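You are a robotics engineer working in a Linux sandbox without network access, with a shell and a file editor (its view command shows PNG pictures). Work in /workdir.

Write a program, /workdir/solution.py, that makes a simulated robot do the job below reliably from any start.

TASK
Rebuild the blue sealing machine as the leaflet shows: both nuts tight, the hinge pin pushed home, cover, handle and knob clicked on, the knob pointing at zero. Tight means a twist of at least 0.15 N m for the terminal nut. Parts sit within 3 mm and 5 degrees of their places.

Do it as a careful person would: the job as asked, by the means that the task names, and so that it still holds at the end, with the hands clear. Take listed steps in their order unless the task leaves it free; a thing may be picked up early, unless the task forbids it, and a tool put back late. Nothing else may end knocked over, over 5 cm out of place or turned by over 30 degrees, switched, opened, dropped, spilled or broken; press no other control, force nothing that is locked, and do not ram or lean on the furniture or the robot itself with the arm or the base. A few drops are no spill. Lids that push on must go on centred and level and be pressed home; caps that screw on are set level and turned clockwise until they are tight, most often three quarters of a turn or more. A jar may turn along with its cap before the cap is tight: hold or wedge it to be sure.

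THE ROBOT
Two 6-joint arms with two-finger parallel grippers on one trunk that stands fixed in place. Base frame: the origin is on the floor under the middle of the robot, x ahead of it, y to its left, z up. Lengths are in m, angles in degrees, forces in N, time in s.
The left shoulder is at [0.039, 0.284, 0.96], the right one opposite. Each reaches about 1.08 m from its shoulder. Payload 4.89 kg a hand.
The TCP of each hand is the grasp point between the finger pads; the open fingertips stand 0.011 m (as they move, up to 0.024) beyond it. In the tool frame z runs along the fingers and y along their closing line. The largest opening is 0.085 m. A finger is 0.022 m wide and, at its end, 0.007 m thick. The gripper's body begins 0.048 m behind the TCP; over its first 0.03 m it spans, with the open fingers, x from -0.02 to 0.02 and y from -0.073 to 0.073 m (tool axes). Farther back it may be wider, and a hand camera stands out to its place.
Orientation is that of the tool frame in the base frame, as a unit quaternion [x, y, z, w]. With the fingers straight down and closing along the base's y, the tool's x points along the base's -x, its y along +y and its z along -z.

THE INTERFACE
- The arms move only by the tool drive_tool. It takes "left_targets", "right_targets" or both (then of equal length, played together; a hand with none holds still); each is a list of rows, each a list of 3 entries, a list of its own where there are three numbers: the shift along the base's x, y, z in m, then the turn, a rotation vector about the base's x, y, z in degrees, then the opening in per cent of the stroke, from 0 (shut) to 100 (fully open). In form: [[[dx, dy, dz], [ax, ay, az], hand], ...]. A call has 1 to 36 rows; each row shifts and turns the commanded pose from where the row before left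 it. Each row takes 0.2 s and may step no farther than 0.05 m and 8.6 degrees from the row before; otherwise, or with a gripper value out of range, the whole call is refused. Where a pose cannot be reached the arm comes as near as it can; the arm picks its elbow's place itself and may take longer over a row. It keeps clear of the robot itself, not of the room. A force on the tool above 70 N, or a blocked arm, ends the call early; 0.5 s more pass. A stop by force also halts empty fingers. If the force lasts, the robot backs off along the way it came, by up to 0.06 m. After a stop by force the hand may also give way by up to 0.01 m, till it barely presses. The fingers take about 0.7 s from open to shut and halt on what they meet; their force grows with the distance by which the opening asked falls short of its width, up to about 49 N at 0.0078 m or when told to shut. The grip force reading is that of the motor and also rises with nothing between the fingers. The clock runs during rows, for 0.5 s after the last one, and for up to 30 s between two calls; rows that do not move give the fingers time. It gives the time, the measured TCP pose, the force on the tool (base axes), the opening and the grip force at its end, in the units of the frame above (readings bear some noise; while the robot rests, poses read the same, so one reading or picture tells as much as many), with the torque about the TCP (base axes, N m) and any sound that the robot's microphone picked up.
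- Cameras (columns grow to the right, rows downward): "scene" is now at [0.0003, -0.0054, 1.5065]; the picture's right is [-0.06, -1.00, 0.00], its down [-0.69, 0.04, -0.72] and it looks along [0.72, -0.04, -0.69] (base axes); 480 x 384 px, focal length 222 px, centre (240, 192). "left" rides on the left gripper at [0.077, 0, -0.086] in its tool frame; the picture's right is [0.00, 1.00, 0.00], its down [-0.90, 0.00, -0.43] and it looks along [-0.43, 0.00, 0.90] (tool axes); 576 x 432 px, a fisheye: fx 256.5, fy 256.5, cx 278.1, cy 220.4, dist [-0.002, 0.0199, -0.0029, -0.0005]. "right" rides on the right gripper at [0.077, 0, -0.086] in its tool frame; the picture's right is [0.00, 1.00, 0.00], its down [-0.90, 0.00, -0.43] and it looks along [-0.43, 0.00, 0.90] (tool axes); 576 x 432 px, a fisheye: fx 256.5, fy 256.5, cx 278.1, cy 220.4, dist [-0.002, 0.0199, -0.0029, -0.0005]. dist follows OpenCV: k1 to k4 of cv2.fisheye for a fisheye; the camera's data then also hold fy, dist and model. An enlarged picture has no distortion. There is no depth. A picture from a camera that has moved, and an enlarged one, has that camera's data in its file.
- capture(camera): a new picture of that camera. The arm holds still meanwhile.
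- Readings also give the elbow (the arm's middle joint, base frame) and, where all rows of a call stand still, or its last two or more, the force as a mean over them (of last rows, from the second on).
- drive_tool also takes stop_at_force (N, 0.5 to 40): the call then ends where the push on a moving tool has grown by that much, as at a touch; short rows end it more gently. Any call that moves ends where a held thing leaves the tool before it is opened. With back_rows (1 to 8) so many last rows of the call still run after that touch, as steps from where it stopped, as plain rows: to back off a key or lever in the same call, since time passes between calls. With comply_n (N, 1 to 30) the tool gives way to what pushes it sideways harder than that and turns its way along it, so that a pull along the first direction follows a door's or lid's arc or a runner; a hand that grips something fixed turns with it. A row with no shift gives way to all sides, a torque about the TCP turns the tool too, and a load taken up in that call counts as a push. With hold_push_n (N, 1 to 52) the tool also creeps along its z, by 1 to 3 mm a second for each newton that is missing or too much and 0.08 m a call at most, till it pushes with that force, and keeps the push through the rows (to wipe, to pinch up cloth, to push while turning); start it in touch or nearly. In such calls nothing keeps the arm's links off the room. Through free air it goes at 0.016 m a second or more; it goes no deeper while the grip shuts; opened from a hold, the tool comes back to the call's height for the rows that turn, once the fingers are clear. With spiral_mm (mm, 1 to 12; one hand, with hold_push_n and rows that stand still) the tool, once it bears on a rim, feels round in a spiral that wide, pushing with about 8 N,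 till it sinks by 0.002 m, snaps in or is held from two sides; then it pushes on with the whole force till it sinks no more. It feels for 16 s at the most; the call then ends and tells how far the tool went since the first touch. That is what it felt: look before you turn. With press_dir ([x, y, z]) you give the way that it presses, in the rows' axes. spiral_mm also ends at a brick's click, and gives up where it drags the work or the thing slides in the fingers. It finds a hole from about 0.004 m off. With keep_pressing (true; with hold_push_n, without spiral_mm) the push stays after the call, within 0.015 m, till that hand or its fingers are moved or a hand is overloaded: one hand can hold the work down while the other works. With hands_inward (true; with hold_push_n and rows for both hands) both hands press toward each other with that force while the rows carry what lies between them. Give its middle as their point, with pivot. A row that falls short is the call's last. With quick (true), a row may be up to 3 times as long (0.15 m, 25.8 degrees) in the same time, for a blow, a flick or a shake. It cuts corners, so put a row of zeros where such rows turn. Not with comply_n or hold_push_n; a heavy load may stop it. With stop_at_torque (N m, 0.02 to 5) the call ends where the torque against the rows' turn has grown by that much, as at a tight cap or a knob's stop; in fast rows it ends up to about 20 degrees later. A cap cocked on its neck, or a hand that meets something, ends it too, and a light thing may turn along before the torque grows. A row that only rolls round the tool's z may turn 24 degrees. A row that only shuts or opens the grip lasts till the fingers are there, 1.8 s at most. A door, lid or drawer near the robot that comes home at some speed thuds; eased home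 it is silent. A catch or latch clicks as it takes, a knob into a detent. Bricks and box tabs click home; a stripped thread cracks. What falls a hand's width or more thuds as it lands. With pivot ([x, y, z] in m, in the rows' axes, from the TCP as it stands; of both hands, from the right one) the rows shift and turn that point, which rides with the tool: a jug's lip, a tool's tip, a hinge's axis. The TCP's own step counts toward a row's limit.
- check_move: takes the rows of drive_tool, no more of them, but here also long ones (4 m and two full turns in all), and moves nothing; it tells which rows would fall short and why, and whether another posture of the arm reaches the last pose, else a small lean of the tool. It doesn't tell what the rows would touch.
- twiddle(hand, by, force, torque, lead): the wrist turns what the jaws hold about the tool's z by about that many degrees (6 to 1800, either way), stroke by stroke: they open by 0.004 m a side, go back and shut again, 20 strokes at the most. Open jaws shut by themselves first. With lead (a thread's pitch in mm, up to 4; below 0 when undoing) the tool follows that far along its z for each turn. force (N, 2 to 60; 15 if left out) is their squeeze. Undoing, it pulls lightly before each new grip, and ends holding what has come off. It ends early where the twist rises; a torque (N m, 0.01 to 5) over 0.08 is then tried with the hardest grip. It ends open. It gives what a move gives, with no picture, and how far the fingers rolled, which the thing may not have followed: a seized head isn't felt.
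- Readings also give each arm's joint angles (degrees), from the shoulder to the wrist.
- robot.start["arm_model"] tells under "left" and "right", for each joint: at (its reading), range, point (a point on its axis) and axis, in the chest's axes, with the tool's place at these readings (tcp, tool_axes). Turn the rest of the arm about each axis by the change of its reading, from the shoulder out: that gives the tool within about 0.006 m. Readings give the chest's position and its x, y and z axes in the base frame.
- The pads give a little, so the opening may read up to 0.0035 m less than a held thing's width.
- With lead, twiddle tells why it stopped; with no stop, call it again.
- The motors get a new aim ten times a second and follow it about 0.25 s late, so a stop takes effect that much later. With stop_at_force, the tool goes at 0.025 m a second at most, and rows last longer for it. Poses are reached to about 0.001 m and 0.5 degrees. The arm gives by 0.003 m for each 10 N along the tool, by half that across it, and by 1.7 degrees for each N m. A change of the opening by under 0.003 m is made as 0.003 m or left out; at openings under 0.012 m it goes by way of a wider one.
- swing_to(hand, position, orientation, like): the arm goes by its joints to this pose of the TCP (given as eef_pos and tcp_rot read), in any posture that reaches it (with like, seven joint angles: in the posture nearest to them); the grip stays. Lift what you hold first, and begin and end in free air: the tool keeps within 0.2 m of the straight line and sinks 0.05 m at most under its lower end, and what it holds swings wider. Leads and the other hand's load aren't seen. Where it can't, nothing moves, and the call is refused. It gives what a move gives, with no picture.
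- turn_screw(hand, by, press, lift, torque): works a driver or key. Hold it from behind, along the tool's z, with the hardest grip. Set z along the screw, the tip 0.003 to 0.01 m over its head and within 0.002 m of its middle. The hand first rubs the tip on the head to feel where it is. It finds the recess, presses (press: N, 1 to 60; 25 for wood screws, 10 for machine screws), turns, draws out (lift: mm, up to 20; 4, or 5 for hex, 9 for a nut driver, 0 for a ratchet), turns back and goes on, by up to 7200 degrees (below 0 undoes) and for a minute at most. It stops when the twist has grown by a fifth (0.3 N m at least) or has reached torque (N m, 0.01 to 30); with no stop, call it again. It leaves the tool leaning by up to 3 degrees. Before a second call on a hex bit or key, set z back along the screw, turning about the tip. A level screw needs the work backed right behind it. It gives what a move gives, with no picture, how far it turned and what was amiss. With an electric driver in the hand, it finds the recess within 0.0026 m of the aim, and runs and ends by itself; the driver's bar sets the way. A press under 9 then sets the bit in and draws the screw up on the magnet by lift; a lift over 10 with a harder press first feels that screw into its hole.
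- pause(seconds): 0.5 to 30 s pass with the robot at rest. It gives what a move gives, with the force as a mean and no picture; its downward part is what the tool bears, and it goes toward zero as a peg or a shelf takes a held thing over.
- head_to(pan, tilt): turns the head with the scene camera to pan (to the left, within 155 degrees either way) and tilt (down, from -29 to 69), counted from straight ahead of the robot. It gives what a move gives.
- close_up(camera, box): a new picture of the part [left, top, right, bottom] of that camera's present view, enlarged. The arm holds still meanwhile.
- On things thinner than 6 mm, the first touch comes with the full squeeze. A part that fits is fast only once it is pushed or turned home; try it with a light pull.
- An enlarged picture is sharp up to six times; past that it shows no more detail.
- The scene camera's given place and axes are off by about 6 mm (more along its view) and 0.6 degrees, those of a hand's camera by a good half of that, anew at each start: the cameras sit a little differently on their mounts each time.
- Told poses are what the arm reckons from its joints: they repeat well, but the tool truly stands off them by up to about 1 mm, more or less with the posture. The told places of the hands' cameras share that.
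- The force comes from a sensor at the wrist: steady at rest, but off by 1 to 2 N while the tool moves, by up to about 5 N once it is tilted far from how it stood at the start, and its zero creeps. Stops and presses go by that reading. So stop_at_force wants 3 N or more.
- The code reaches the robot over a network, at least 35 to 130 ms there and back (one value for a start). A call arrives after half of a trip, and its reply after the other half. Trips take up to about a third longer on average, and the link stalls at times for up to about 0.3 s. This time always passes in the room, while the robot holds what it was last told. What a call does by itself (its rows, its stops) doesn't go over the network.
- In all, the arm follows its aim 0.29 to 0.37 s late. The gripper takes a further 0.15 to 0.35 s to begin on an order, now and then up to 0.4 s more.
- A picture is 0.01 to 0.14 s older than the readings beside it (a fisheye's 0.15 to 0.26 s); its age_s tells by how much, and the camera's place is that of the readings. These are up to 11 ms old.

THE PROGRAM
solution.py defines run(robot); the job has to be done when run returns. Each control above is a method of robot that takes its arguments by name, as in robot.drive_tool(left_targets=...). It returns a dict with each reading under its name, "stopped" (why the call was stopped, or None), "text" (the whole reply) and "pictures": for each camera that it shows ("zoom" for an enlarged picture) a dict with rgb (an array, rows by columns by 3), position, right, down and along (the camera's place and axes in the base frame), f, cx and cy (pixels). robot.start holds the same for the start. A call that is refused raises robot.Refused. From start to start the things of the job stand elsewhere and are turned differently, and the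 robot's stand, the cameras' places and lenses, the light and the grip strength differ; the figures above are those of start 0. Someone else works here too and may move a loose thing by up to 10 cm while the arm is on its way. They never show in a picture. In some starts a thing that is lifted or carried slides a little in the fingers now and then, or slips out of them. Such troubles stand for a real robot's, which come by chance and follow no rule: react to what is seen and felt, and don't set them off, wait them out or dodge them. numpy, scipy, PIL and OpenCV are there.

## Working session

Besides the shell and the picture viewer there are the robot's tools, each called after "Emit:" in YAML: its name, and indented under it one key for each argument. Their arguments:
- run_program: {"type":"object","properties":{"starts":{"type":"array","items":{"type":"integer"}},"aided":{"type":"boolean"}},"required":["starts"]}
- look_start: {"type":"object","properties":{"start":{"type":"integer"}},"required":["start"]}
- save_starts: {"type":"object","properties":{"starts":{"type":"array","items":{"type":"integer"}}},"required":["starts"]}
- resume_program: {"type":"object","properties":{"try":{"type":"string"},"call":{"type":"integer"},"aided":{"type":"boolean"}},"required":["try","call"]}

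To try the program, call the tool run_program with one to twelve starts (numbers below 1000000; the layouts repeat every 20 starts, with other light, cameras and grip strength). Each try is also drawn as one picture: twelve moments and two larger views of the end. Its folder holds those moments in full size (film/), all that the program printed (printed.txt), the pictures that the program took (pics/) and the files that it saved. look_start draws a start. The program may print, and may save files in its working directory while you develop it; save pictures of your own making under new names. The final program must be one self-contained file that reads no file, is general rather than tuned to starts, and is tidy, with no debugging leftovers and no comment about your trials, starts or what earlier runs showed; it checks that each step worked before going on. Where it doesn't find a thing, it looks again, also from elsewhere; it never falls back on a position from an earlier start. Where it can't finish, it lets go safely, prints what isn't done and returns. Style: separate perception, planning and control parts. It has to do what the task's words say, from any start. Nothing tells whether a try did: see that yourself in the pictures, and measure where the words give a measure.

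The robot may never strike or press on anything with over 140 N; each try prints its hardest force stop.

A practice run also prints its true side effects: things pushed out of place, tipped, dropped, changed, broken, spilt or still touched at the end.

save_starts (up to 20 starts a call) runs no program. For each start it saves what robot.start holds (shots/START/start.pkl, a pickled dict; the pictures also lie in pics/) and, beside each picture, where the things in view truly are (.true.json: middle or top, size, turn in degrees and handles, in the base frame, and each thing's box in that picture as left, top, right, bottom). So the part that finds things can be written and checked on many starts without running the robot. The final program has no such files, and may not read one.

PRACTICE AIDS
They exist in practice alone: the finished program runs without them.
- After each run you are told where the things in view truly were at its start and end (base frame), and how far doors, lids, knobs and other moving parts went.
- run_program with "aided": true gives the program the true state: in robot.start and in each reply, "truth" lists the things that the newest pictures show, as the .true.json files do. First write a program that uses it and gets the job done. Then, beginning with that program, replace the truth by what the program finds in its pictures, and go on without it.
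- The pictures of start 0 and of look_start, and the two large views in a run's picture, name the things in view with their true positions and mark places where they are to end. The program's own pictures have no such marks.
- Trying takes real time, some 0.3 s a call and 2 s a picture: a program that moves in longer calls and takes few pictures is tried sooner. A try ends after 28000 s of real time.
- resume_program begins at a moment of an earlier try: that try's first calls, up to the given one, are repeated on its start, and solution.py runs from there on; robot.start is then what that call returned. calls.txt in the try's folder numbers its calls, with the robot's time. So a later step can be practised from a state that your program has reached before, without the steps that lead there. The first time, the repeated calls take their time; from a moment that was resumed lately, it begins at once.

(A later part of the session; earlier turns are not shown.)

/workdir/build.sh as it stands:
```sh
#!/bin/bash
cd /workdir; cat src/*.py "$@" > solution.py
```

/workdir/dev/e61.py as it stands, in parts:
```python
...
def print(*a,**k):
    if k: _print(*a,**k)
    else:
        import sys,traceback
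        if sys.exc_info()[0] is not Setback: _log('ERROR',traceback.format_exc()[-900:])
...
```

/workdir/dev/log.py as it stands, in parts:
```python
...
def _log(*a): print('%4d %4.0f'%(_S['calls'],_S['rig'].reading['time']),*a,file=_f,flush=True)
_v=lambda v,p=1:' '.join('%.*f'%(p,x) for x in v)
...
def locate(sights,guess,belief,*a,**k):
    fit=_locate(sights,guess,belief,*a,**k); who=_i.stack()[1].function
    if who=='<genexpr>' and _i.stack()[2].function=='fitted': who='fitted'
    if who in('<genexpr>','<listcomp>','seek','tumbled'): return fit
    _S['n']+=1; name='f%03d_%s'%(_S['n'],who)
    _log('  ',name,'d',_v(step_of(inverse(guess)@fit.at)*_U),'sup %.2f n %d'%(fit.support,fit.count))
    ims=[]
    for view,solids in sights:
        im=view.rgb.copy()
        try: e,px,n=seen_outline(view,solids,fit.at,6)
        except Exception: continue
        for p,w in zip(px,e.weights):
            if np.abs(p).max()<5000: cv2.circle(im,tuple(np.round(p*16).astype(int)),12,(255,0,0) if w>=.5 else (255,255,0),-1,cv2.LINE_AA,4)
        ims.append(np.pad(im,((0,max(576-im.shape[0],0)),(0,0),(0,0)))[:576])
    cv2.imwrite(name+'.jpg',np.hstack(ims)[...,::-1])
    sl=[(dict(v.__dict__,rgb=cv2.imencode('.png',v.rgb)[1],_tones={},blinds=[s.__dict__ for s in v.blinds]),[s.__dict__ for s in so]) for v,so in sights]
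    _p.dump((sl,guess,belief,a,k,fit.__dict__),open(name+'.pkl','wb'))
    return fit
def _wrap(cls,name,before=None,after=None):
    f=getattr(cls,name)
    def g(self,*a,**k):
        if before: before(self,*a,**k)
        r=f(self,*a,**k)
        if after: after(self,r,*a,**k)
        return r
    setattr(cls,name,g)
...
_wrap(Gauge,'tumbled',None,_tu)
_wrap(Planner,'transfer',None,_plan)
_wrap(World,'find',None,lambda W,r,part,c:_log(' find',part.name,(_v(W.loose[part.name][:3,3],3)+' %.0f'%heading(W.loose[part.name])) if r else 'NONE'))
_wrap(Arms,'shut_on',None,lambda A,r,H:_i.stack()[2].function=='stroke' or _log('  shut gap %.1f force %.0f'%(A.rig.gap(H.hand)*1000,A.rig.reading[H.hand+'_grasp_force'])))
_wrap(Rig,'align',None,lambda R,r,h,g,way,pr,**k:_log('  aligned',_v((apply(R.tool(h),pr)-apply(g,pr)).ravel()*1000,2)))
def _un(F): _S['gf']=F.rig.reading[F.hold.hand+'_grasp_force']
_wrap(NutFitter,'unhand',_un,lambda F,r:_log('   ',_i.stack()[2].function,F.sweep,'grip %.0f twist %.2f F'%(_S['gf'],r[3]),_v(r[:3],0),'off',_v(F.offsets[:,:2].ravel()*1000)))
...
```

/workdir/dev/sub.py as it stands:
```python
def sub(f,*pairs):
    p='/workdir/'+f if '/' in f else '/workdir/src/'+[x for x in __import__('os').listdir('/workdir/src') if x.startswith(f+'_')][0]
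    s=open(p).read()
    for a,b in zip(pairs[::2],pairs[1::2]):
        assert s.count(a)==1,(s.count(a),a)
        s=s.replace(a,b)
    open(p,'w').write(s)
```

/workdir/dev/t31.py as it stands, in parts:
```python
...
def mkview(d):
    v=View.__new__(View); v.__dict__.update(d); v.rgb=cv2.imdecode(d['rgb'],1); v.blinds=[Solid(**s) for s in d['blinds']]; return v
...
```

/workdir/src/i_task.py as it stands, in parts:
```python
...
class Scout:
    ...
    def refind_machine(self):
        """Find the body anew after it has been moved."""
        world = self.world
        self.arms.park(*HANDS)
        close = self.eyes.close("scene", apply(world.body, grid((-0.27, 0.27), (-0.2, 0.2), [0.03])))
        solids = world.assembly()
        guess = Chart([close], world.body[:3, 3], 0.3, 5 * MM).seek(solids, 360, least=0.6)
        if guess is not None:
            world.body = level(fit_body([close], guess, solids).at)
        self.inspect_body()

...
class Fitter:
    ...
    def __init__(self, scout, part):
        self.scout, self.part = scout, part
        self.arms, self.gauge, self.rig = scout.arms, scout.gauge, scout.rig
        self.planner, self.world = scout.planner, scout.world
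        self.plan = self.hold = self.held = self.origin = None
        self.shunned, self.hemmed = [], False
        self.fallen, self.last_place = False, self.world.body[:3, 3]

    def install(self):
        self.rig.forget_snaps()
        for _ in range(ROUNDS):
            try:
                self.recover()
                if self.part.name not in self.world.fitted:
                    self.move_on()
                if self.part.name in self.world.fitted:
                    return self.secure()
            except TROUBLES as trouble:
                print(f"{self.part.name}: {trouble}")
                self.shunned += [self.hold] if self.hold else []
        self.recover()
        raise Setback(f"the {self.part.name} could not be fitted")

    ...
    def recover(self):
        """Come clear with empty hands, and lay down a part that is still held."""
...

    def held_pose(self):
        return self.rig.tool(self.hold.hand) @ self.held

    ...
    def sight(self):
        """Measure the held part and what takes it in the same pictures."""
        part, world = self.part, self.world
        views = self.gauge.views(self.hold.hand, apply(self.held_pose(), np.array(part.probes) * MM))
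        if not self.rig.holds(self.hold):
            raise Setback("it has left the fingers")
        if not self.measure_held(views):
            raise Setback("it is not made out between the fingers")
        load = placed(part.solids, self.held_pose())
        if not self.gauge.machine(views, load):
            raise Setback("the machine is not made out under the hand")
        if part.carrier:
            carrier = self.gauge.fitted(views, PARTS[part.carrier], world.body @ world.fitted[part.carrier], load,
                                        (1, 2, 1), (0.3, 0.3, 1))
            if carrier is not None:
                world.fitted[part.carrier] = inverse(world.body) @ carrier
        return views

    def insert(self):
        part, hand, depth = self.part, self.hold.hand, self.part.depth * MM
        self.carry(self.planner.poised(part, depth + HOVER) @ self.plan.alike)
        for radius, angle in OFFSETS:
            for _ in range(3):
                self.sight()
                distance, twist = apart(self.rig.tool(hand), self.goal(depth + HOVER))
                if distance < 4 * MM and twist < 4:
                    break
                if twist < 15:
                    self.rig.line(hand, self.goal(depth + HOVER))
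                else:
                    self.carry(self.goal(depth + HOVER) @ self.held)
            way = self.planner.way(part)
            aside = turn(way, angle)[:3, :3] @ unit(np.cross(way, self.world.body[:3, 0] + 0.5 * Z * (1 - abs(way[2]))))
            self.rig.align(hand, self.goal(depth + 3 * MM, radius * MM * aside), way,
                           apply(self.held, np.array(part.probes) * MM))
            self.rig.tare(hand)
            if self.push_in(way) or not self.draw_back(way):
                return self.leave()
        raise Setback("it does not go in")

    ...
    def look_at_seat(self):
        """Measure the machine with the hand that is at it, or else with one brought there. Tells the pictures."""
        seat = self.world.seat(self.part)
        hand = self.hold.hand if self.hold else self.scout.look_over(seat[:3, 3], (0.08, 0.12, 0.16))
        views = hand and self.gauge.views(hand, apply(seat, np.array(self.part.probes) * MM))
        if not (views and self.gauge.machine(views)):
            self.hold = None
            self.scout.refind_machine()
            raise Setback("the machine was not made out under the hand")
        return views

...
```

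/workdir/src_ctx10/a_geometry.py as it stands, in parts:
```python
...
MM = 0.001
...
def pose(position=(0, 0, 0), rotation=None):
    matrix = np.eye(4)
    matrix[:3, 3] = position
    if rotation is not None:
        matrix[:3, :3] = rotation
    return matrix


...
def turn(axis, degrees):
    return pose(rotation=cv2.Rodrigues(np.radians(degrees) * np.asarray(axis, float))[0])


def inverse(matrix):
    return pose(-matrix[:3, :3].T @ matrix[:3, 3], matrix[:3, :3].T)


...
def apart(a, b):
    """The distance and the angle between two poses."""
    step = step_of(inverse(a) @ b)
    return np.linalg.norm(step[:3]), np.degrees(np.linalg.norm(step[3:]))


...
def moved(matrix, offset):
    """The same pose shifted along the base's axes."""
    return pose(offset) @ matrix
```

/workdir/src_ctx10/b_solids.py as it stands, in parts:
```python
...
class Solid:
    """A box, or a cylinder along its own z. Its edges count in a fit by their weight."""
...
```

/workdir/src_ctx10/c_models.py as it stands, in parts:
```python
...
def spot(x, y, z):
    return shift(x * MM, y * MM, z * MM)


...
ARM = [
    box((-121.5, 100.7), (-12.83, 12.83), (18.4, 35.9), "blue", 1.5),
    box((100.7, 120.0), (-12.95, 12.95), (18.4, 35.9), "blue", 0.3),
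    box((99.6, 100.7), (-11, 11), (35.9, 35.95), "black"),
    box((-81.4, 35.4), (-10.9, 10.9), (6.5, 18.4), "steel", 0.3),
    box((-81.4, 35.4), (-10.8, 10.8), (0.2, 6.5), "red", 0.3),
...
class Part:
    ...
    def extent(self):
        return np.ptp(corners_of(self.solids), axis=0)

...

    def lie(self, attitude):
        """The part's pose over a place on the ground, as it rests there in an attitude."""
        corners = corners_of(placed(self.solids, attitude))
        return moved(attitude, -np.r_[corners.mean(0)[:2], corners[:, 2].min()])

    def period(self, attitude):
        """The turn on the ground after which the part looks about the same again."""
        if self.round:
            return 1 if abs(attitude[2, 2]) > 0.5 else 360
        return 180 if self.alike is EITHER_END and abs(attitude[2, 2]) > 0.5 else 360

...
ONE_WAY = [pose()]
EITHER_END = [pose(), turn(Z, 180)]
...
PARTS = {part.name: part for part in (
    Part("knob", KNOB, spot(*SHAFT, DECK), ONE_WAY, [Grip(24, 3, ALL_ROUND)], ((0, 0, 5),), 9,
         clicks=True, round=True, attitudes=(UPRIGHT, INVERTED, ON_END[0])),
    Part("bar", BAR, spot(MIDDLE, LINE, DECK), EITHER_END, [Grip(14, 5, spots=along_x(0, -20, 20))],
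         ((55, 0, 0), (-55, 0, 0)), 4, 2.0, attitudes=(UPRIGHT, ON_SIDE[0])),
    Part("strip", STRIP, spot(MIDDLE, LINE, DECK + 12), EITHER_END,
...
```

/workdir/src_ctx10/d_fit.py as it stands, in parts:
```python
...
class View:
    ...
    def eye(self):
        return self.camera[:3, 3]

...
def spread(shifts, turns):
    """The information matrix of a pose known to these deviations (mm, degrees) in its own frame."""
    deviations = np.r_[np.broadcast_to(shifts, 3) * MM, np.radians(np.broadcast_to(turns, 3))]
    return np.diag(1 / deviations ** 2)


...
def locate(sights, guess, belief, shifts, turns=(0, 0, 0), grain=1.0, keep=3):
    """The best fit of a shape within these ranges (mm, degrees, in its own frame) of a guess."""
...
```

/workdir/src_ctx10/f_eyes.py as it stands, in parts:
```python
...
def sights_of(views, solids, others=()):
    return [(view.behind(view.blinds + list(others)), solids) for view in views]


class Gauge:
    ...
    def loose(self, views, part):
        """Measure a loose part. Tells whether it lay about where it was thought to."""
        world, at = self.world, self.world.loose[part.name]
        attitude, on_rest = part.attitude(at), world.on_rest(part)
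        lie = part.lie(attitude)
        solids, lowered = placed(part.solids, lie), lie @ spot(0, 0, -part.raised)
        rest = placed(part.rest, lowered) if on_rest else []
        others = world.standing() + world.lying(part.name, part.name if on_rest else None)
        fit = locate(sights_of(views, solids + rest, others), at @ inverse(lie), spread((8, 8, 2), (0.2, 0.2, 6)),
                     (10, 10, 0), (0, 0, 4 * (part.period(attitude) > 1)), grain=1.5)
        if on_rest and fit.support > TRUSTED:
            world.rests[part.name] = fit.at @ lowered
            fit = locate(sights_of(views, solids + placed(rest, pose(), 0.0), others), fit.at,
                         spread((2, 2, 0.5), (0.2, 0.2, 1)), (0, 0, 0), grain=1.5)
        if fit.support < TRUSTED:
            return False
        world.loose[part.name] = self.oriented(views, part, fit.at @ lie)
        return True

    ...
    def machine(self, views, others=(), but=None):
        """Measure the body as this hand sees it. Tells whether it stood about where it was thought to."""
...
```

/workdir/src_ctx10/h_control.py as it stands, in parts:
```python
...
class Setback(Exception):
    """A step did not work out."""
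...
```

```bash
cd /workdir; for d in runs/049_start*; do echo -n "${d##*start}: "; ./ev ${d#runs/} | sed 's/^ *[0-9]* *[0-9]* //' | tr '\n' '|' | sed 's/TRIAL //g; s/HANDLE //g; s/  */ /g'; echo; done; ./ck '049*'
```

```text
65: knob 0 0 16 42|snap at -3 0 24|cover 0 0 16 42|snap at -3 2 17|handle 0 0 15 42|pop at -1 0 22|snap at -2 -1 26|snap at -3 -2 30|before 0.6|hold ('right', 0.0359, np.float64(0.0))|gap 36.0 F 0.2 -0.1 0.2|after 0.2 net 1|
66: knob 0 0 16 42|snap at -2 1 17|cover 0 0 16 42|snap at -3 0 21|handle 0 0 15 42|snap at -3 1 28|before 1.0|hold ('left', 0.0359, np.float64(0.0))|gap 35.8 F -0.3 -0.1 0.1|after 0.2 net 1|
68: knob 0 0 16 42|snap at -4 1 15|cover 0 0 16 42|snap at -3 -0 24|handle 0 0 15 42|snap at -2 1 18|before 0.8|hold ('left', 0.0359, np.float64(0.0))|gap 36.0 F 0.1 0.2 0.0|after 0.7 net 1|
69: knob 0 0 16 42|snap at -1 -1 13|cover 0 0 16 42|snap at -4 2 23|None at -3 3 -0|None at -4 5 1|None at -2 3 1|None at -3 3 1|None|
70: knob 0 0 16 42|snap at -3 0 21|cover 0 0 16 42|snap at -3 -3 19|handle 0 0 15 42|snap at -3 2 22|before 0.7|hold ('left', 0.0359, np.float64(0.0))|gap 36.0 F -0.2 -0.2 -0.1|after 0.4 net 1|
71: knob 0 0 16 42|snap at -3 -1 24|cover 0 0 16 42|snap at -2 -1 16|handle 0 0 15 42|snap at -0 -1 18|before 1.3|hold ('right', 0.0359, np.float64(2.25))|gap 36.0 F 0.3 -0.1 0.4|after 1.0 net 1|
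73: knob 0 0 16 42|snap at -2 -2 14|cover 0 0 16 42|snap at -2 -1 23|handle 0 0 15 42|snap, pop at -2 0 27|snap at -1 1 29|before 0.2|hold ('right', 0.0359, np.float64(2.25))|gap 35.9 F 0.1 -0.1 0.0|after 0.3 net 1|
74: knob 0 0 16 42|snap at -2 -0 19|cover 0 0 16 42|snap at -5 1 24|handle 0 0 15 42|snap at -2 1 21|before 0.5|hold ('left', 0.0359, np.float64(0.0))|gap 36.0 F -0.0 0.2 -0.1|after 0.5 net 1|
75: knob 0 0 16 42|snap at -5 0 16|None|cover 0 0 16 42|snap at -4 2 15|handle 0 0 15 42|snap at -0 1 18|before 1.1|hold ('left', 0.0359, np.float64(0.25))|gap 36.0 F 0.2 0.1 0.1|after 0.7 net 1|
76: None|knob 0 0 16 42|snap at -4 2 17|cover 0 0 16 42|snap at -3 1 25|None|handle 0 0 15 42|pop, snap at -3 -0 26|snap at -1 1 29|before 0.7|hold ('left', 0.0359, np.float64(0.25))|gap 36.1 F -0.1 -0.1 0.1|after 0.6 net 1|
77: knob 0 0 16 42|snap at -5 1 18|cover 0 0 16 42|snap at -3 2 23|handle 0 0 15 42|snap at -1 1 20|before 0.8|hold ('left', 0.0359, np.float64(0.0))|gap 36.0 F 0.3 0.1 2.6|after 1.4 net 1|
79: knob 0 0 16 42|snap at -4 -2 17|cover 0 0 16 42|snap at -2 1 18|handle 0 0 15 42|pop at -0 1 26|snap at -1 1 29|snap at -2 2 37|before -0.3|hold ('right', 0.0359, np.float64(1.0))|gap 36.1 F 0.1 -0.2 0.4|after -0.3 net 1|
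65: nut 6.0t 0.27 nut 6.0t 0.26 pin 16.9(0.88) -0.4(0.76) Fmed 6 max 6 snaps kch aligns 111111211
66: nut 6.0t 0.25 nut 6.3t 0.34 pin -0.2(0.90) Fmed 4 max 11 snaps kch aligns 111111111
68: nut 6.0t 0.29 nut 6.0t 0.29 pin -0.2(0.93) Fmed 7 max 10 snaps kch aligns 111111111
69: nut 6.0t 0.27 nut 6.3t 0.31 snaps kc aligns 111111101
70: nut 6.0t 0.27 nut 6.0t 0.30 pin -0.6(0.95) Fmed 3 max 9 snaps kch aligns 111111211
71: nut 5.8t 0.03/0.29 nut 6.0t 0.33 pin -0.1(0.90) Fmed 5 max 9 snaps kch aligns 111111111
73: nut 5.8t 0.02/0.29 nut 6.0t 0.02/0.27 pin 0.0(0.86) Fmed 6 max 9 snaps kch aligns 111111111
74: nut 6.3t 0.31 nut 6.0t 0.28 pin -0.5(0.92) Fmed 6 max 11 snaps kch aligns 111111111
75: nut 5.7t 0.03/0.28 nut 6.0t 0.26 pin -0.7(0.86) Fmed 5 max 10 snaps kch aligns 111111111
76: nut 6.0t 0.33 nut 5.3t 0.04/0.07/0.06/0.40 pin -0.1(0.89) Fmed 6 max 9 snaps kch aligns 111111111
77: nut 6.0t 0.29 nut 6.3t 0.27 pin -0.5(0.90) Fmed 5 max 9 snaps kch aligns 211111111
79: nut 5.3t -0.00/0.01/0.12/0.25 nut 6.0t 0.28 pin -0.2(0.91) Fmed 5 max 10 snaps kch aligns 111111111
```

```bash
cd /workdir && ./lg 049_start69 all | awk '/===== arm/{p=1} p' | cut -c1-140 | head -90
```

```text
 459  821 ===== arm real 1747 cpu 48
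 459  821  plan right lean 0 yaw 180 at 15 0 24 cost 0.0 spare 16 src 0.834 -0.252 0.729 -46 up 0.0 0.0 1.0    arm
 463  835    f062_loose d 6.9 -7.7 -0.9 0.0 -0.0 -0.4 sup 0.28 n 130
 463  835  find arm 0.877 -0.269 0.727 134
 463  835  plan right lean 0 yaw 180 at 15 0 24 cost 0.0 spare 16 src 0.877 -0.269 0.727 134 up 0.0 0.0 1.0    arm
 466  847    f063_loose d -1.7 1.1 1.0 -0.0 -0.1 0.2 sup 0.71 n 129
 469  849    f064_loose d 0.4 -0.0 0.2 0.0 -0.0 0.0 sup 0.70 n 137
 471  853   shut gap 25.9 force 40
 477  865    f065_held d 0.5 -0.2 -0.7 0.0 -0.4 -0.0 sup 0.64 n 225
 477  865    f066_held d 0.5 -0.2 -0.8 0.0 -0.3 -0.0 sup 0.65 n 225
 477  865    f067_held d 0.5 -0.2 -0.9 0.0 -0.3 -0.0 sup 0.65 n 225
 477  865    f068_machine d -0.5 0.1 -1.3 0.0 0.2 0.3 sup 0.81 n 147
 482  873   aligned 0.24 -0.03 -0.23
 484  875       -24.8 -0.2 -1.9 -0.3 0.1 0.2 F -0 -0 -0 M -0.08 -0.09 0.00 gap 25.9
 485  876       -22.1 -0.2 -1.5 -0.3 0.1 0.2 F 0 0 -0 M -0.09 -0.05 0.00 gap 25.9
 486  877       -20.5 -0.3 -2.0 -0.3 0.1 0.2 F 0 0 -0 M -0.12 -0.09 0.00 gap 25.9
 487  878       -17.8 -0.4 -1.8 -0.3 0.1 0.2 F 0 0 -0 M -0.11 -0.08 0.01 gap 25.9
 488  879       -16.2 -0.2 -1.2 -0.3 0.1 0.2 F 0 -0 -0 M -0.08 -0.08 0.00 gap 25.9
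 489  880       -14.8 -0.3 -1.0 -0.3 0.1 0.2 F 0 0 -0 M -0.11 -0.07 -0.01 gap 25.9
 490  881       -14.2 -0.4 -0.6 -0.1 0.3 0.3 F -1 3 1 M -0.02 -0.09 0.05 gap 25.9
 491  882       -14.2 -0.4 -0.2 -0.3 0.7 0.2 F -4 5 1 M 0.04 0.10 -0.01 gap 25.9
 492  883       -14.2 -0.3 -0.5 -0.3 0.4 0.2 F -3 2 1 M 0.01 0.03 -0.03 gap 25.9
 493  884       -14.2 -0.3 -0.4 -0.3 0.5 0.2 F -2 2 -0 M 0.00 0.03 -0.01 gap 25.9
 494  885       -14.2 -0.3 -0.5 -0.3 0.4 0.2 F -2 2 -0 M 0.02 0.06 -0.01 gap 25.9
 495  886       -14.1 -0.4 -0.4 -0.3 0.2 0.2 F -1 0 -0 M -0.04 -0.05 -0.03 gap 25.9
 499  889    f069_held d 0.4 0.1 -0.2 -0.0 -0.1 -0.1 sup 0.63 n 232
 499  889    f070_held d 0.8 -0.1 1.0 -0.0 0.2 0.1 sup 0.62 n 222
 499  889    f071_held d 0.8 -0.1 1.1 -0.0 0.1 0.1 sup 0.62 n 222
 499  889    f072_machine d -0.1 -0.0 -0.3 0.0 0.2 0.0 sup 0.79 n 152
 504  897   aligned -0.22 0.26 0.11
 506  899       -24.4 -0.3 -2.5 0.0 -0.1 0.2 F 0 -0 0 M -0.08 -0.04 0.00 gap 25.9
 507  900       -21.8 -0.0 -1.9 0.0 -0.1 0.2 F -0 0 -0 M -0.12 -0.09 0.01 gap 25.9
 508  901       -20.5 -0.4 -1.6 0.0 -0.1 0.2 F 0 0 0 M -0.10 -0.05 0.01 gap 25.9
 509  902       -18.9 -0.3 -1.3 0.0 -0.1 0.2 F 0 -0 -0 M -0.08 -0.07 0.00 gap 25.9
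 510  903       -15.9 -0.4 -1.0 0.0 -0.1 0.2 F 0 -0 -0 M -0.07 -0.05 0.00 gap 25.9
 511  904       -14.5 -0.4 -1.5 0.0 -0.1 0.2 F -0 0 1 M -0.07 -0.07 0.00 gap 25.9
 512  905       -14.5 -0.4 -0.9 -0.0 0.1 0.3 F -2 2 0 M 0.00 0.05 0.00 gap 25.9
 513  906       -14.6 -0.2 -0.8 -0.0 0.4 0.1 F -5 4 2 M 0.01 0.10 -0.05 gap 25.9
 514  907       -14.5 -0.3 -0.8 0.2 0.4 0.3 F -3 4 -1 M 0.12 0.05 0.04 gap 25.9
 515  908       -14.6 -0.2 -0.8 0.1 0.3 0.2 F -2 3 -1 M 0.08 0.07 0.02 gap 25.9
 516  909       -14.6 -0.2 -0.8 0.1 0.3 0.2 F -2 3 -1 M 0.02 0.04 0.01 gap 25.9
 517  910       -14.5 -0.1 -1.2 0.2 -0.1 0.2 F -1 1 1 M -0.05 -0.06 0.01 gap 25.9
 521  913    f073_held d 0.1 -0.1 0.0 0.0 -0.8 -0.1 sup 0.60 n 217
 521  913    f074_held d 0.1 -0.2 0.1 0.0 -0.9 -0.1 sup 0.60 n 217
 521  913    f075_held d 0.1 -0.2 0.2 0.0 -0.9 -0.1 sup 0.59 n 217
 521  913    f076_machine d 0.3 -0.0 0.2 0.0 0.2 0.0 sup 0.78 n 152
 524  918   aligned 0.20 -0.06 -0.14
 526  920       -24.0 -1.1 -1.5 -0.0 -0.1 0.1 F -0 -0 0 M -0.07 -0.10 0.00 gap 25.9
 527  921       -22.3 -0.8 -2.1 -0.0 -0.1 0.1 F -1 0 -0 M -0.12 -0.14 -0.01 gap 25.9
 528  922       -19.6 -1.0 -1.3 -0.0 -0.1 0.1 F -1 -0 -0 M -0.11 -0.14 0.00 gap 25.9
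 529  923       -18.2 -0.7 -1.8 -0.0 -0.1 0.1 F -0 -0 -0 M -0.11 -0.08 0.00 gap 25.9
 530  924       -16.6 -0.8 -0.9 -0.0 -0.1 0.1 F -0 -0 0 M -0.08 -0.13 -0.01 gap 25.9
 531  925       -15.1 -1.0 -0.8 0.1 0.2 0.2 F -1 2 0 M 0.02 -0.11 0.05 gap 25.9
 532  926       -15.0 -1.0 -0.8 -0.0 0.3 0.2 F -3 3 1 M -0.02 -0.11 -0.01 gap 25.9
 533  927       -15.1 -1.0 -0.6 -0.0 0.6 0.2 F -5 4 2 M 0.02 0.00 -0.02 gap 25.9
 534  928       -15.0 -1.2 -0.6 0.1 0.5 0.3 F -3 4 -1 M 0.13 -0.02 0.06 gap 25.9
 535  929       -15.0 -1.1 -0.8 -0.0 0.3 0.2 F -3 3 1 M -0.02 -0.06 0.00 gap 25.9
 536  930       -15.1 -1.0 -0.7 0.0 0.4 0.2 F -3 2 -0 M 0.05 -0.02 0.00 gap 25.9
 537  931       -15.1 -1.1 -0.7 0.0 0.2 0.1 F -1 0 -1 M -0.03 -0.07 -0.01 gap 25.9
 541  934    f077_held d -0.3 0.2 1.2 -0.0 1.8 0.3 sup 0.61 n 228
 541  934    f078_held d -0.2 0.0 -2.6 -0.0 -2.0 0.3 sup 0.60 n 214
 541  934    f079_held d -0.2 0.0 -2.7 -0.0 -2.0 0.3 sup 0.60 n 214
 541  934    f080_machine d 0.0 -0.1 -0.0 0.0 0.2 0.0 sup 0.79 n 142
 547  944   aligned -0.12 -0.31 0.06
 549  946       -25.0 0.4 -1.8 -0.3 -0.0 -0.1 F 0 0 0 M -0.09 -0.07 0.00 gap 25.9
 550  947       -22.0 0.5 -2.1 -0.3 -0.0 -0.1 F 0 0 -0 M -0.10 -0.08 0.01 gap 25.9
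 551  948       -20.4 0.5 -1.4 -0.3 -0.0 -0.1 F 0 0 0 M -0.07 -0.07 0.00 gap 25.9
 552  949       -18.1 0.7 -1.2 -0.3 -0.0 -0.1 F 0 0 0 M -0.09 -0.09 0.00 gap 25.9
 553  950       -16.8 0.6 -1.5 -0.3 -0.0 -0.1 F 0 0 0 M -0.11 -0.08 -0.01 gap 25.9
 554  951       -14.6 -0.1 -1.6 -0.3 -0.0 -0.1 F -0 -0 0 M -0.05 -0.11 0.00 gap 25.9
 555  952       -14.5 0.2 -0.6 -0.3 0.1 -0.1 F -3 3 2 M -0.03 -0.04 -0.02 gap 25.9
 556  953       -14.5 0.3 -0.6 -0.5 0.3 -0.1 F -5 3 3 M -0.10 0.03 -0.09 gap 25.9
 557  954       -14.5 0.3 -0.7 -0.2 0.1 -0.1 F -3 2 -0 M 0.00 -0.03 -0.04 gap 25.9
 558  955       -14.6 0.4 -0.7 -0.1 0.2 -0.1 F -3 2 -0 M 0.00 0.02 -0.04 gap 25.9
 559  956       -14.5 0.2 -0.6 0.0 0.2 0.0 F -2 1 0 M -0.06 0.07 -0.07 gap 25.9
 563  958    f081_held d 0.2 -0.2 -0.2 0.0 -0.6 -0.1 sup 0.66 n 220
 563  958    f082_held d 0.2 -0.2 -0.2 0.0 -0.6 -0.1 sup 0.66 n 220
 563  958    f083_machine d -0.2 -0.0 -0.2 0.0 0.2 -0.0 sup 0.79 n 146
 569  968   aligned 0.30 -0.43 -0.12
 571  970       -24.5 -0.1 -2.5 -0.2 0.0 -0.1 F 0 -0 -0 M -0.07 -0.07 -0.01 gap 25.9
 572  971       -21.6 -0.1 -2.1 -0.2 0.0 -0.1 F -0 0 0 M -0.13 -0.10 -0.01 gap 25.9
 573  972       -20.0 -0.1 -2.7 -0.2 0.0 -0.1 F -0 0 0 M -0.13 -0.14 0.00 gap 25.9
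 574  972       -18.5 -0.4 -2.3 -0.2 0.0 -0.1 F -0 0 0 M -0.13 -0.10 -0.01 gap 25.9
 575  974       -15.7 -0.3 -2.3 -0.2 0.0 -0.1 F 0 0 0 M -0.10 -0.07 0.01 gap 25.9
 576  974       -14.5 -0.0 -1.9 -0.2 0.0 0.0 F -0 0 0 M -0.10 -0.08 0.01 gap 25.9
 577  975       -14.5 -0.2 -1.7 -0.1 0.2 0.1 F -3 4 2 M 0.03 -0.04 0.02 gap 25.9
 578  976       -14.5 -0.0 -1.5 -0.2 0.4 -0.1 F -5 4 2 M 0.00 0.06 -0.05 gap 25.9
 579  977       -14.5 -0.1 -1.5 -0.1 0.3 0.1 F -3 4 -1 M 0.08 0.03 0.04 gap 25.9
 580  978       -14.5 -0.1 -1.6 -0.2 0.3 0.0 F -3 3 -0 M 0.02 0.06 0.00 gap 25.9
 581  979       -14.5 -0.1 -1.5 -0.2 0.3 0.0 F -2 2 -0 M 0.03 0.05 0.00 gap 25.9
```

```bash
cd /workdir && python3 dev/mont.py /tmp/m.png 2 1 0 runs/049_start69/f062_loose.jpg runs/049_start69/f063_loose.jpg; grep -h "_loose" <(for d in runs/04[239]_start*; do awk '/===== arm/{p=1} /===== pin/{p=0} p' $d/log.txt | grep _loose | head -3 | sed "s/^/${d##*start} /"; done) | awk '{printf "%s:%s(%s) ", $1,$(NF-2),$NF}'; sed -n 274,290p src/e_find.py; grep -n "def seek" -B2 -A32 src/e_find.py
```

```text
40:0.90(131) 40:0.91(133) 41:0.91(127) 41:0.93(118) 42:0.30(141) 42:0.89(131) 42:0.91(139) 43:0.89(111) 43:0.91(106) 44:0.88(137) 44:0.87(143) 45:0.90(97) 45:0.92(92) 46:0.96(112) 46:0.93(110) 47:0.84(131) 47:0.86(139) 47:0.87(139) 48:0.92(129) 48:0.91(120) 49:0.88(129) 49:0.87(114) 50:0.88(131) 50:0.87(120) 51:0.86(131) 51:0.88(139) 52:0.90(135) 52:0.90(141) 53:0.92(135) 53:0.92(141) 54:0.91(131) 54:0.91(139) 55:0.88(131) 55:0.88(139) 56:0.86(139) 56:0.85(146) 57:0.90(94) 57:0.91(98) 58:0.90(131) 58:0.89(139) 59:0.92(129) 59:0.89(137) 60:0.89(129) 60:0.89(118) 61:0.96(129) 61:0.95(124) 62:0.88(129) 62:0.88(125) 63:0.90(112) 63:0.92(111) 65:0.91(131) 65:0.89(128) 66:0.91(131) 66:0.90(139) 68:0.89(129) 68:0.86(118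) 69:0.28(130) 69:0.71(129) 69:0.70(137) 70:0.87(131) 70:0.89(139) 71:0.93(129) 71:0.90(137) 73:0.94(133) 73:0.94(139) 74:0.38(131) 74:0.91(131) 74:0.91(141) 75:0.93(137) 75:0.93(145) 76:0.90(141) 76:0.90(148) 77:0.90(111) 77:0.91(113) 79:0.92(132) 79:0.89(137)             self.rests[part.name] = at

    def find(self, part, chart):
        """Seek a part in a chart, on its rest or on the bare table, and note where it lies."""
        period = 360 if part.rest is PIN_REST else 360 // len(part.alike)
        raised = spot(0, 0, part.raised)
        at = chart.seek(part.rest + placed(part.solids, raised), period, self.lying(part.name, part.name))
        if at is not None:
            self.loose[part.name] = at @ raised
            self.trodden.append(at[:3, 3])
            if part.rest:
                self.rests[part.name] = at
        return at is not None


164-                yield fit.support + self.shares(tints, solids, fit.at)[self.cell_of(fit.at)], fit.support, level(fit.at)
165-
166:    def seek(self, solids, period, known=(), least=1.15):
167-        """The pose of a shape that stands among the known solids, if one has the least merit; else None."""
168-        best, best_merit = None, least
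169-        for merit, support, at in self.finds(self.tints * ~self.covered(known)[..., None], solids, period, 8):
170-            if support > 0.45 and merit > best_merit:
171-                best, best_merit = at, merit
172-            if best_merit > 1.4:
173-                break
174-        return best
175-
176-    def clutter(self, known):
177-        """The cells that show something dark or coloured which the known solids do not explain."""
178-        strange = (np.linalg.norm(self.tints[..., 1:], axis=-1) > 0.3) | (self.tints[..., 0] < -0.8)
179-        strange = cv2.erode((strange & ~self.covered(known)).astype(np.uint8), np.ones((3, 3))) > 0
180-        return self.cells[::3, ::3][strange[::3, ::3]]
181-
182-
183-def fit_body(views, guess, solids=BODY, yaws=(0, 180)):
184-    """The body's pose, and so the table's height, from a rough guess."""
185-    sights, belief = [(view, solids) for view in views], spread((20, 20, 30), (0.2, 0.2, 5))
186-    rough = max((locate(sights, guess @ turn(Z, yaw), belief, (27, 27, 0), (0, 0, 6), grain=3, keep=4)
187-                 for yaw in yaws), key=lambda fit: fit.support)
188-    return locate(sights, rough.at, belief, (6, 6, 0), (0, 0, 2), grain=1.5)
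189-
190-
191-def find_leaflet(views, body):
192-    """The leaflet's pose behind the body, as the robot sees it."""
193-    back = body if body[:3, 1] @ body[:3, 3] > 0 else body @ turn(Z, 180)
194-    sights = [(view.behind(placed(BODY, body)), LEAFLET[:1]) for view in views]
195-    belief = spread((100, 50, 2), (0.3, 0.2, 10))
196-    rough = locate(sights[:1], back @ spot(0, 110, 0), belief, (180, 60, 0), (0, 0, 18), grain=7, keep=10)
197-    return level(locate(sights, rough.at, belief, (60, 30, 0), (0, 0, 4), grain=4, keep=6).at)
198-
```

View /tmp/m.png

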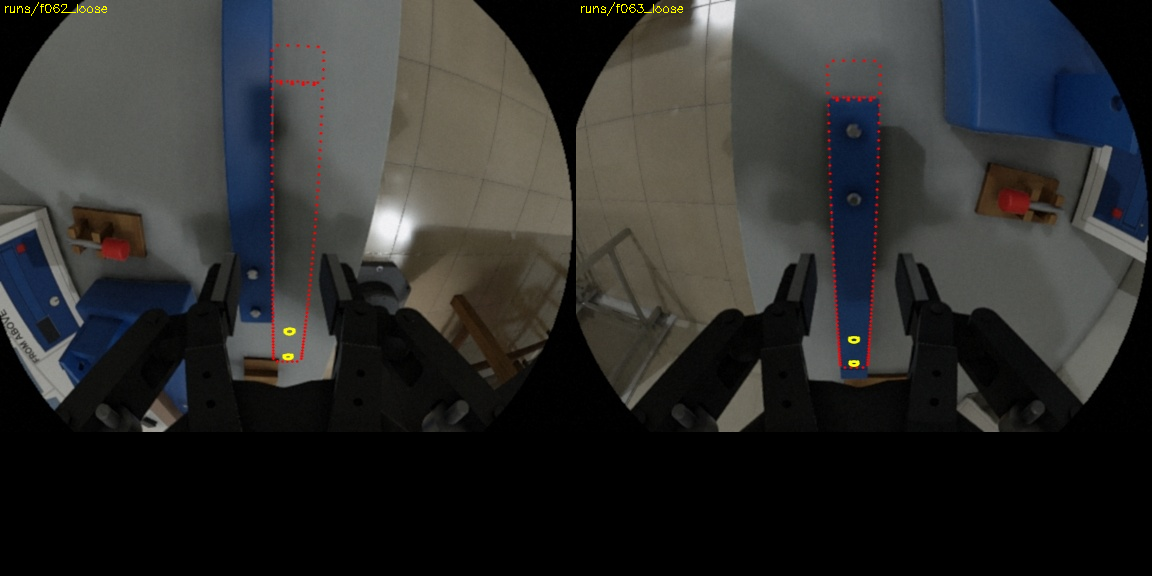

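```bash
cd /workdir; grep -n "TRUSTED *[,=]\|CLEARLY *[,=]" src/*.py | head -3; sed -n '/^def locate/,/^def /p' src/d_fit.py; sed -n '/^class Fit/,/^def /p' src/d_fit.py; ls dev | tr '\n' ' '; head -20 dev/t40.py
```

```text
src/f_eyes.py:79:TRUSTED, SURE, CLEARLY = 0.5, 0.65, 0.08
src/f_eyes.py:200:        fit = flat if flat.support > max(free.support - 2 * CLEARLY, TRUSTED) else free
def locate(sights, guess, belief, shifts, turns=(0, 0, 0), grain=1.0, keep=3):
    """The best fit of a shape within these ranges (mm, degrees, in its own frame) of a guess."""
    size = np.abs(corners_of(sights[0][1])).max() / MM
    starts = scan(sights, guess, trial_steps(shifts, turns, grain, size), grain, keep)
    reaches = np.geomspace(1.5 * grain, 0.35 * grain, 4)
    fits = [fit_shape(sights, at, belief, reaches, guess) for at in starts]
    return max(fits, key=lambda fit: fit.support * np.sqrt(fit.count))


class Fit:
    """A fitted pose, the share of the outline that was found in place, and the number of the outline's points."""
    at: np.ndarray
    support: float
    count: float

    @property
    def evidence(self):
        """How much more edge the shape explains than chance would."""
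        return self.count * (self.support - 0.35)


def spread(shifts, turns):
common.py e1.py e10.py e11.py e12.py e13.py e14.py e2.py e3.py e30.py e31.py e4.py e5.py e6.py e60.py e61.py e7.py e70.py e70.txt e71.py e72.py e8.py e9.py kin.py log.py mont.py pick.py rows.pkl sub.py t0.py t1.py t10.py t11.py t12.py t13.py t14.py t15.py t16.py t17.py t18.py t19.py t2.py t3.py t30.py t31.py t32.py t33.py t34.py t35.py t36.py t4.py t40.py t41.py t42.py t43.py t44.py t45.py t46.py t47.py t48.py t5.py t6.py t7.py t8.py t9.py tumb.pkl worlds.pkl worlds.py x.py xlib.py exec(open('/workdir/dev/t31.py').read())
from multiprocessing import Pool
rows=pickle.load(open('/tmp/rows.pkl','rb'))
TRUE=[0,1,3,4,24,25,31,32,39,40,138,139,140,141,142,148,149,154,155,160,165,166,167,169,186,187,190,194,196,198,199,200,201,202,203,206,210,211,220,222,223,225,229,230,237,292,293,294,295,301,302,303,304,310,315,316,322,325,330,336,337,338,341,365,366,367,368,373,390,391,392]
FALSE=[2,7,8,12,13,16,17,21,23,34,35,37,45,46,49,64,86,108,151,157,158,163,171,174,182,185,189,197,224,226,231,238,242,251,263,270,281,328,331,343,344,346,362,375,377,387]
def loadt(i):
    d=pickle.load(open(rows[i]['f'],'rb')); d['views']=[mkview(v) for v in d['views']]; d['world']=World(**d['world']); d['part']=PARTS[d['name']]; return d
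def one(i):
    d=loadt(i); G=Gauge(None,d['world']); G.log=[]; t=time.time(); G.tumbled(d['views'],d['part'],d['place'],d['eye'])
    return i,[(f.at,f.support,f.count,r) for f,r,_ in G.log],time.time()-t
if __name__=='__main__' and sys.argv[0].endswith('t40.py'):
    cv2.setNumThreads(1); R=Pool(2).map(one,TRUE+FALSE,1); pickle.dump({i:h for i,h,t in R},open('/tmp/hyp.pkl','wb')); print(np.mean([t for i,h,t in R]),max(t for i,h,t in R))
```

```bash
cd /workdir && head -14 dev/t31.py | cut -c1-220; cat > dev/t50.py <<'EOF'
exec(open('/workdir/dev/t31.py').read())
from multiprocessing import Pool
import glob,re
def cases():
    for d in sorted(glob.glob('/workdir/runs/04[239]_start*')):
        for s in open(d+'/log.txt').read().split('===== ')[1:]:
            n=s.split(' real')[0]
            if n in ('bar','cover','arm','handle'):
                m=re.search(r'(f\d+_loose) d .* sup (\S+)',s)
                if m and float(m[2])>.6: yield n,d+'/'+m[1]+'.pkl'
def one(c):
    n,f=c; sl,guess,belief,a,k,fit=pickle.load(open(f,'rb')); part=PARTS[n]
    sights=[(mkview(v),[Solid(**s) for s in so]) for v,so in sl]; T=fit['at']; rng=np.random.default_rng(hash(f)%1000); out=[]
    N=int(part.size/.02+.5)
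    al=[spot(x,0,0)@e for x in sorted(np.arange(-N,N+1)*20,key=abs) for e in (EITHER_END if n=='arm' else ONE_WAY)]
    for t in range(3):
        dx=rng.uniform(12,part.size*1000)*rng.choice((-1,1)) if t else 0; flip=180*(n=='arm' and t==2)
        g=T@spot(dx,rng.uniform(-4,4),0)@turn(Z,flip); t0=time.time()
        fits=[locate(sights,g@A,belief,*a,**k) for A in al]
        out.append((n,f,dx,flip,fit['support'],[(x.support,x.count,apart(x.at,T)[0]*1000,apart(x.at,T)[1]) for x in fits],time.time()-t0))
    return out
if __name__=='__main__':
    cv2.setNumThreads(1); R=sum(Pool(2).map(one,list(cases())[::1],1),[]); pickle.dump(R,open('/tmp/al.pkl','wb'))
EOF
export OMP_NUM_THREADS=1 OPENBLAS_NUM_THREADS=1; time python3 dev/t50.py && cat > /tmp/a.py <<'EOF'
import pickle,numpy as np
R=pickle.load(open('/tmp/al.pkl','rb'))
for n in ('bar','cover','arm','handle'):
    r=[x for x in R if x[0]==n]; ok=lambda f:f[2]<3 and f[3]<5
    print(n,len(r),'true sup min %.2f'%min(x[4] for x in r),'time %.1f'%np.mean([x[6] for x in r]),'old false accepts',sum(x[5][0][0]>.5 and not ok(x[5][0]) for x in r))
    for nm,key in (('sup',lambda f:f[0]),('evid',lambda f:f[1]*(f[0]-.35)),('sqrt',lambda f:f[0]*f[1]**.5)):
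        bad=[(x[1][-26:-10],round(x[2]),x[3],np.round(max(x[5],key=key),2).tolist()) for x in r if not ok(max(x[5],key=key))]
        mg=[max([key(f) for f in x[5] if ok(f)])/max([key(f) for f in x[5] if not ok(f)]+[1e-3]) for x in r if any(map(ok,x[5]))]
        print('  ',nm,len(bad),bad[:3],'margin min %.2f'%min(mg))
EOF
python3 /tmp/a.py
```

```text
exec(open('/workdir/dev/common.py').read())
def mkview(d):
    v=View.__new__(View); v.__dict__.update(d); v.rgb=cv2.imdecode(d['rgb'],1); v.blinds=[Solid(**s) for s in d['blinds']]; return v
def loaddrop(f):
    d=pickle.load(open(f,'rb')); d['tiles']=[mkview(v) for v in d['tiles']]; d['views']=[mkview(v) for v in d['views']]; d['world']=World(**{k.replace('clicked','fast'):v for k,v in d['world'].items()}); return d
def flat(d,r=.42,cell=.001):
    c=cells_round(d['world'].body[:3,3]+.005*Z,r,cell)[::-1,::-1]; im=np.zeros(c.shape,np.uint8)
    for v in d['tiles']:
        p=v.project(c); m=v.shows(p); im[m]=sample(v.rgb,p)[m]
    return im
bar 105 true sup min 0.82 time 0.7 old false accepts 65
   sup 0 [] margin min 1.04
   evid 0 [] margin min 1.07
   sqrt 0 [] margin min 1.05
cover 108 true sup min 0.88 time 0.9 old false accepts 66
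   sup 0 [] margin min 1.11
   evid 0 [] margin min 1.20
   sqrt 0 [] margin min 1.12
arm 99 true sup min 0.84 time 5.1 old false accepts 59
   sup 1 [('049_start65/f059', -111, 180, [0.93, 22.8, 208.95, 179.8])] margin min 0.97
   evid 0 [] margin min 1.12
   sqrt 0 [] margin min 1.07
handle 105 true sup min 0.76 time 0.6 old false accepts 31
   sup 1 [('042_start46/f153', 0, 0, [0.81, 51.0, 4.07, 0.16])] margin min 0.95
   evid 1 [('042_start46/f153', 0, 0, [0.81, 51.0, 4.07, 0.16])] margin min 0.90
   sqrt 1 [('042_start46/f153', 0, 0, [0.81, 51.0, 4.07, 0.16])] margin min 0.95
real	6m15.161s
user	12m11.238s
sys	0m8.077s
```

```bash
cd /workdir && cat > /tmp/ed.py <<'EOF'
exec(open('/workdir/dev/sub.py').read())
sub('c','''    def lie(self, attitude):''','''    @property
    def aliases(self):
        """The changes of its pose that leave its long edges in line, and so are easily mistaken for none."""
        along, steps = np.eye(3)[self.extent.argmax()], int(self.size / (20 * MM))
        return [pose(20 * MM * step * along) @ end for step in range(-steps, steps + 1)
                for end in (EITHER_END if self.solids is ARM else ONE_WAY)]

    def lie(self, attitude):''')
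sub('f','''        fit = locate(sights_of(views, solids + rest, others), at @ inverse(lie), spread((8, 8, 2), (0.2, 0.2, 6)),
                     (10, 10, 0), (0, 0, 4 * (part.period(attitude) > 1)), grain=1.5)
''','''        sights, belief = sights_of(views, solids + rest, others), spread((8, 8, 2), (0.2, 0.2, 6))
        fit = max((locate(sights, at @ alias @ inverse(lie), belief, (10, 10, 0), (0, 0, 4 * (not part.round)), grain=1.5)
                   for alias in part.aliases), key=lambda fit: fit.evidence)
''')
sub('./dev/log.py','''    if who=='<genexpr>' and _i.stack()[2].function=='fitted': who='fitted'
''','''    if who=='<genexpr>' and _i.stack()[2].function=='fitted': who='fitted'
    if who=='<genexpr>' and _i.stack()[2].function=='loose' and np.allclose(_i.stack()[1].frame.f_locals['alias'],np.eye(4)): who='loose'
''','''_wrap(Planner,'transfer',None,_plan)''','''_wrap(Planner,'transfer',None,_plan)
def _lo(G,r,v,part):
    d=apart(_S['lo'],G.world.loose[part.name])
    if r and (d[0]>.011 or d[1]>10) and not part.round: _log('  ALIAS %s moved %.0f mm %.0f deg'%(part.name,d[0]*1000,d[1]))
_wrap(Gauge,'loose',lambda G,v,part:_S.update(lo=G.world.loose[part.name]),_lo)''')
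EOF
python3 /tmp/ed.py; for r in 65 76; do ./lg 049_start$r all | grep -n "SETBACK\|stopped: [^N]" | cut -c1-200; done;  ./lg 049_start65 all | awk '/===== pin/{p=1} /===== handle/{p=0} p' | cut -c1-120 | grep -v "^.\{10\} *-\?[0-9].*F " | head -50
```

```text
36:  58  111    ! drive_tool stopped: stopped in row 14 (right hand): the held thing left the tool; the commanded pose is now the measured one heard: None
37:  58  111 SETBACK the right arm was stopped (stopped in row 14 (right hand): the held thing left the tool; the commanded pose is now the measured one)
380: 676 1170    ! drive_tool stopped: stopped in row 1 (right hand): the force on the tool changed by as much as was asked; the commanded pose now lies on the row's line, as
 526  818 ===== pin real 1777 cpu 43
 526  818  plan right lean -20 yaw 90 at 0 -30 -0 cost 1.1 spare 16 src 0.791 -0.251 0.754 -125 up 0.0 0.0 1.0    pin
 529  827    f070_loose d -0.2 0.6 0.5 0.0 -0.1 0.1 sup 0.74 n 144
 529  827    f071_loose d -0.4 0.1 -0.1 0.0 -0.0 0.0 sup 0.77 n 42
 532  829    f072_loose d 0.3 -0.4 0.4 0.0 -0.1 -0.3 sup 0.77 n 152
 532  829    f073_loose d -0.3 0.1 -0.0 0.0 -0.0 0.1 sup 0.82 n 44
 534  833   shut gap 15.6 force 37
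 541  845    f074_held d -0.3 -0.1 0.4 0.0 -0.2 0.1 sup 0.78 n 253
 541  845    f075_held d -0.3 -0.1 0.5 0.0 -0.6 0.0 sup 0.78 n 253
 541  845    f076_machine d 0.8 0.3 -1.1 -0.0 -0.1 -0.1 sup 0.85 n 136
 545  852   aligned 0.10 -0.14 0.03 0.10 -0.09 -0.18
 553  858    f077_machine d -0.4 -0.4 1.2 -0.0 -0.0 -0.0 sup 0.83 n 50
 560  863    f078_machine d -0.3 0.0 -0.2 -0.0 -0.0 0.0 sup 0.61 n 51
 566  868    f079_machine d -0.5 -5.9 0.2 -0.0 -0.0 0.0 sup 0.55 n 52
 572  873    f080_machine d 1.0 5.5 0.2 0.0 0.0 -0.0 sup 0.59 n 50
 573  874        F 4 -1 -0 M 0.10 0.10 0.10 gap 15.6
 574  875        F 3 -1 -0 M 0.10 0.02 0.06 gap 15.6
 575  876        F 1 -1 -0 M 0.14 0.05 0.11 gap 15.6
 581  880    f081_machine d -0.2 0.3 -0.6 0.1 -0.0 0.2 sup 0.76 n 203
 581  880    f082_fitted d -0.1 0.1 -0.1 0.0 0.0 -0.2 sup 0.88 n 71
 581  880    f083_fitted d -0.1 0.1 -0.1 0.0 0.0 -0.2 sup 0.88 n 71
 588  895    f084_machine d -0.2 -0.5 -0.6 -0.1 -0.0 -0.2 sup 0.87 n 251
 592  907        F -4 2 3 M 0.03 0.49 -0.31 gap 57.1
 593  908        F -1 2 2 M -0.04 0.32 -0.25 gap 57.1
 599  913    f085_machine d 3.4 1.7 -6.3 -0.1 0.1 -0.1 sup 0.33 n 253
 599  913    f086_machine d 0.0 -3.1 0.4 -0.1 0.1 -1.5 sup 0.79 n 267
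 599  913    f087_fitted d 0.3 17.4 -1.2 0.1 0.0 0.0 sup 0.76 n 77
 599  913    f088_fitted d 0.3 17.4 -1.2 0.1 0.0 0.0 sup 0.76 n 77
```

```bash
cd /workdir && cat > /tmp/ed.py <<'EOF'
exec(open('/workdir/dev/sub.py').read())
sub('i','''        self.shunned, self.hemmed = [], False
''','''        self.shunned, self.hemmed, self.astray = [], False, False
''',
'''                self.recover()
                if self.part.name not in self.world.fitted:
''','''                self.recover()
                if self.astray:
                    self.astray = False
                    self.scout.refind_machine()
                if self.part.name not in self.world.fitted:
''',
'''        if not self.gauge.machine(views, load):
            raise Setback("the machine is not made out under the hand")
''','''        self.measure_machine(views, load)
''',
'''    def held_pose(self):''','''    def measure_machine(self, views, load=()):
        if not (views and self.gauge.machine(views, load)):
            self.astray = True
            raise Setback("the machine is not made out under the hand")

    def held_pose(self):''',
'''        raise Setback("it does not go in")''','''        self.astray = True
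        raise Setback("it does not go in")''',
'''        if not (views and self.gauge.machine(views)):
            self.hold = None
            self.scout.refind_machine()
            raise Setback("the machine was not made out under the hand")
''','''        self.measure_machine(views)
''','''"""Find the body anew after it has been moved."""''','''"""Find the body anew, as it may have been moved."""''')
EOF
python3 /tmp/ed.py; cat > dev/e73.py <<'EOF'


# the belief of the body's place is spoilt once per part, as if it had been moved
_rng=np.random.default_rng(_os.getpid()); _done=set()
def _spoil(F):
    if F.part.name in _done or F.part.name not in ('knob','first nut','cover','pin','handle'): return
    _done.add(F.part.name); d=_rng.uniform(-40,40,2)*(1,.5); _log('SPOIL',_v(d)); F.world.body=F.world.body@spot(*d,0)
_wrap(Fitter,'insert',_spoil)
EOF
./build.sh dev/log.py; ls resume.txt
```

```text
ls: cannot access 'resume.txt': No such file or directory
```

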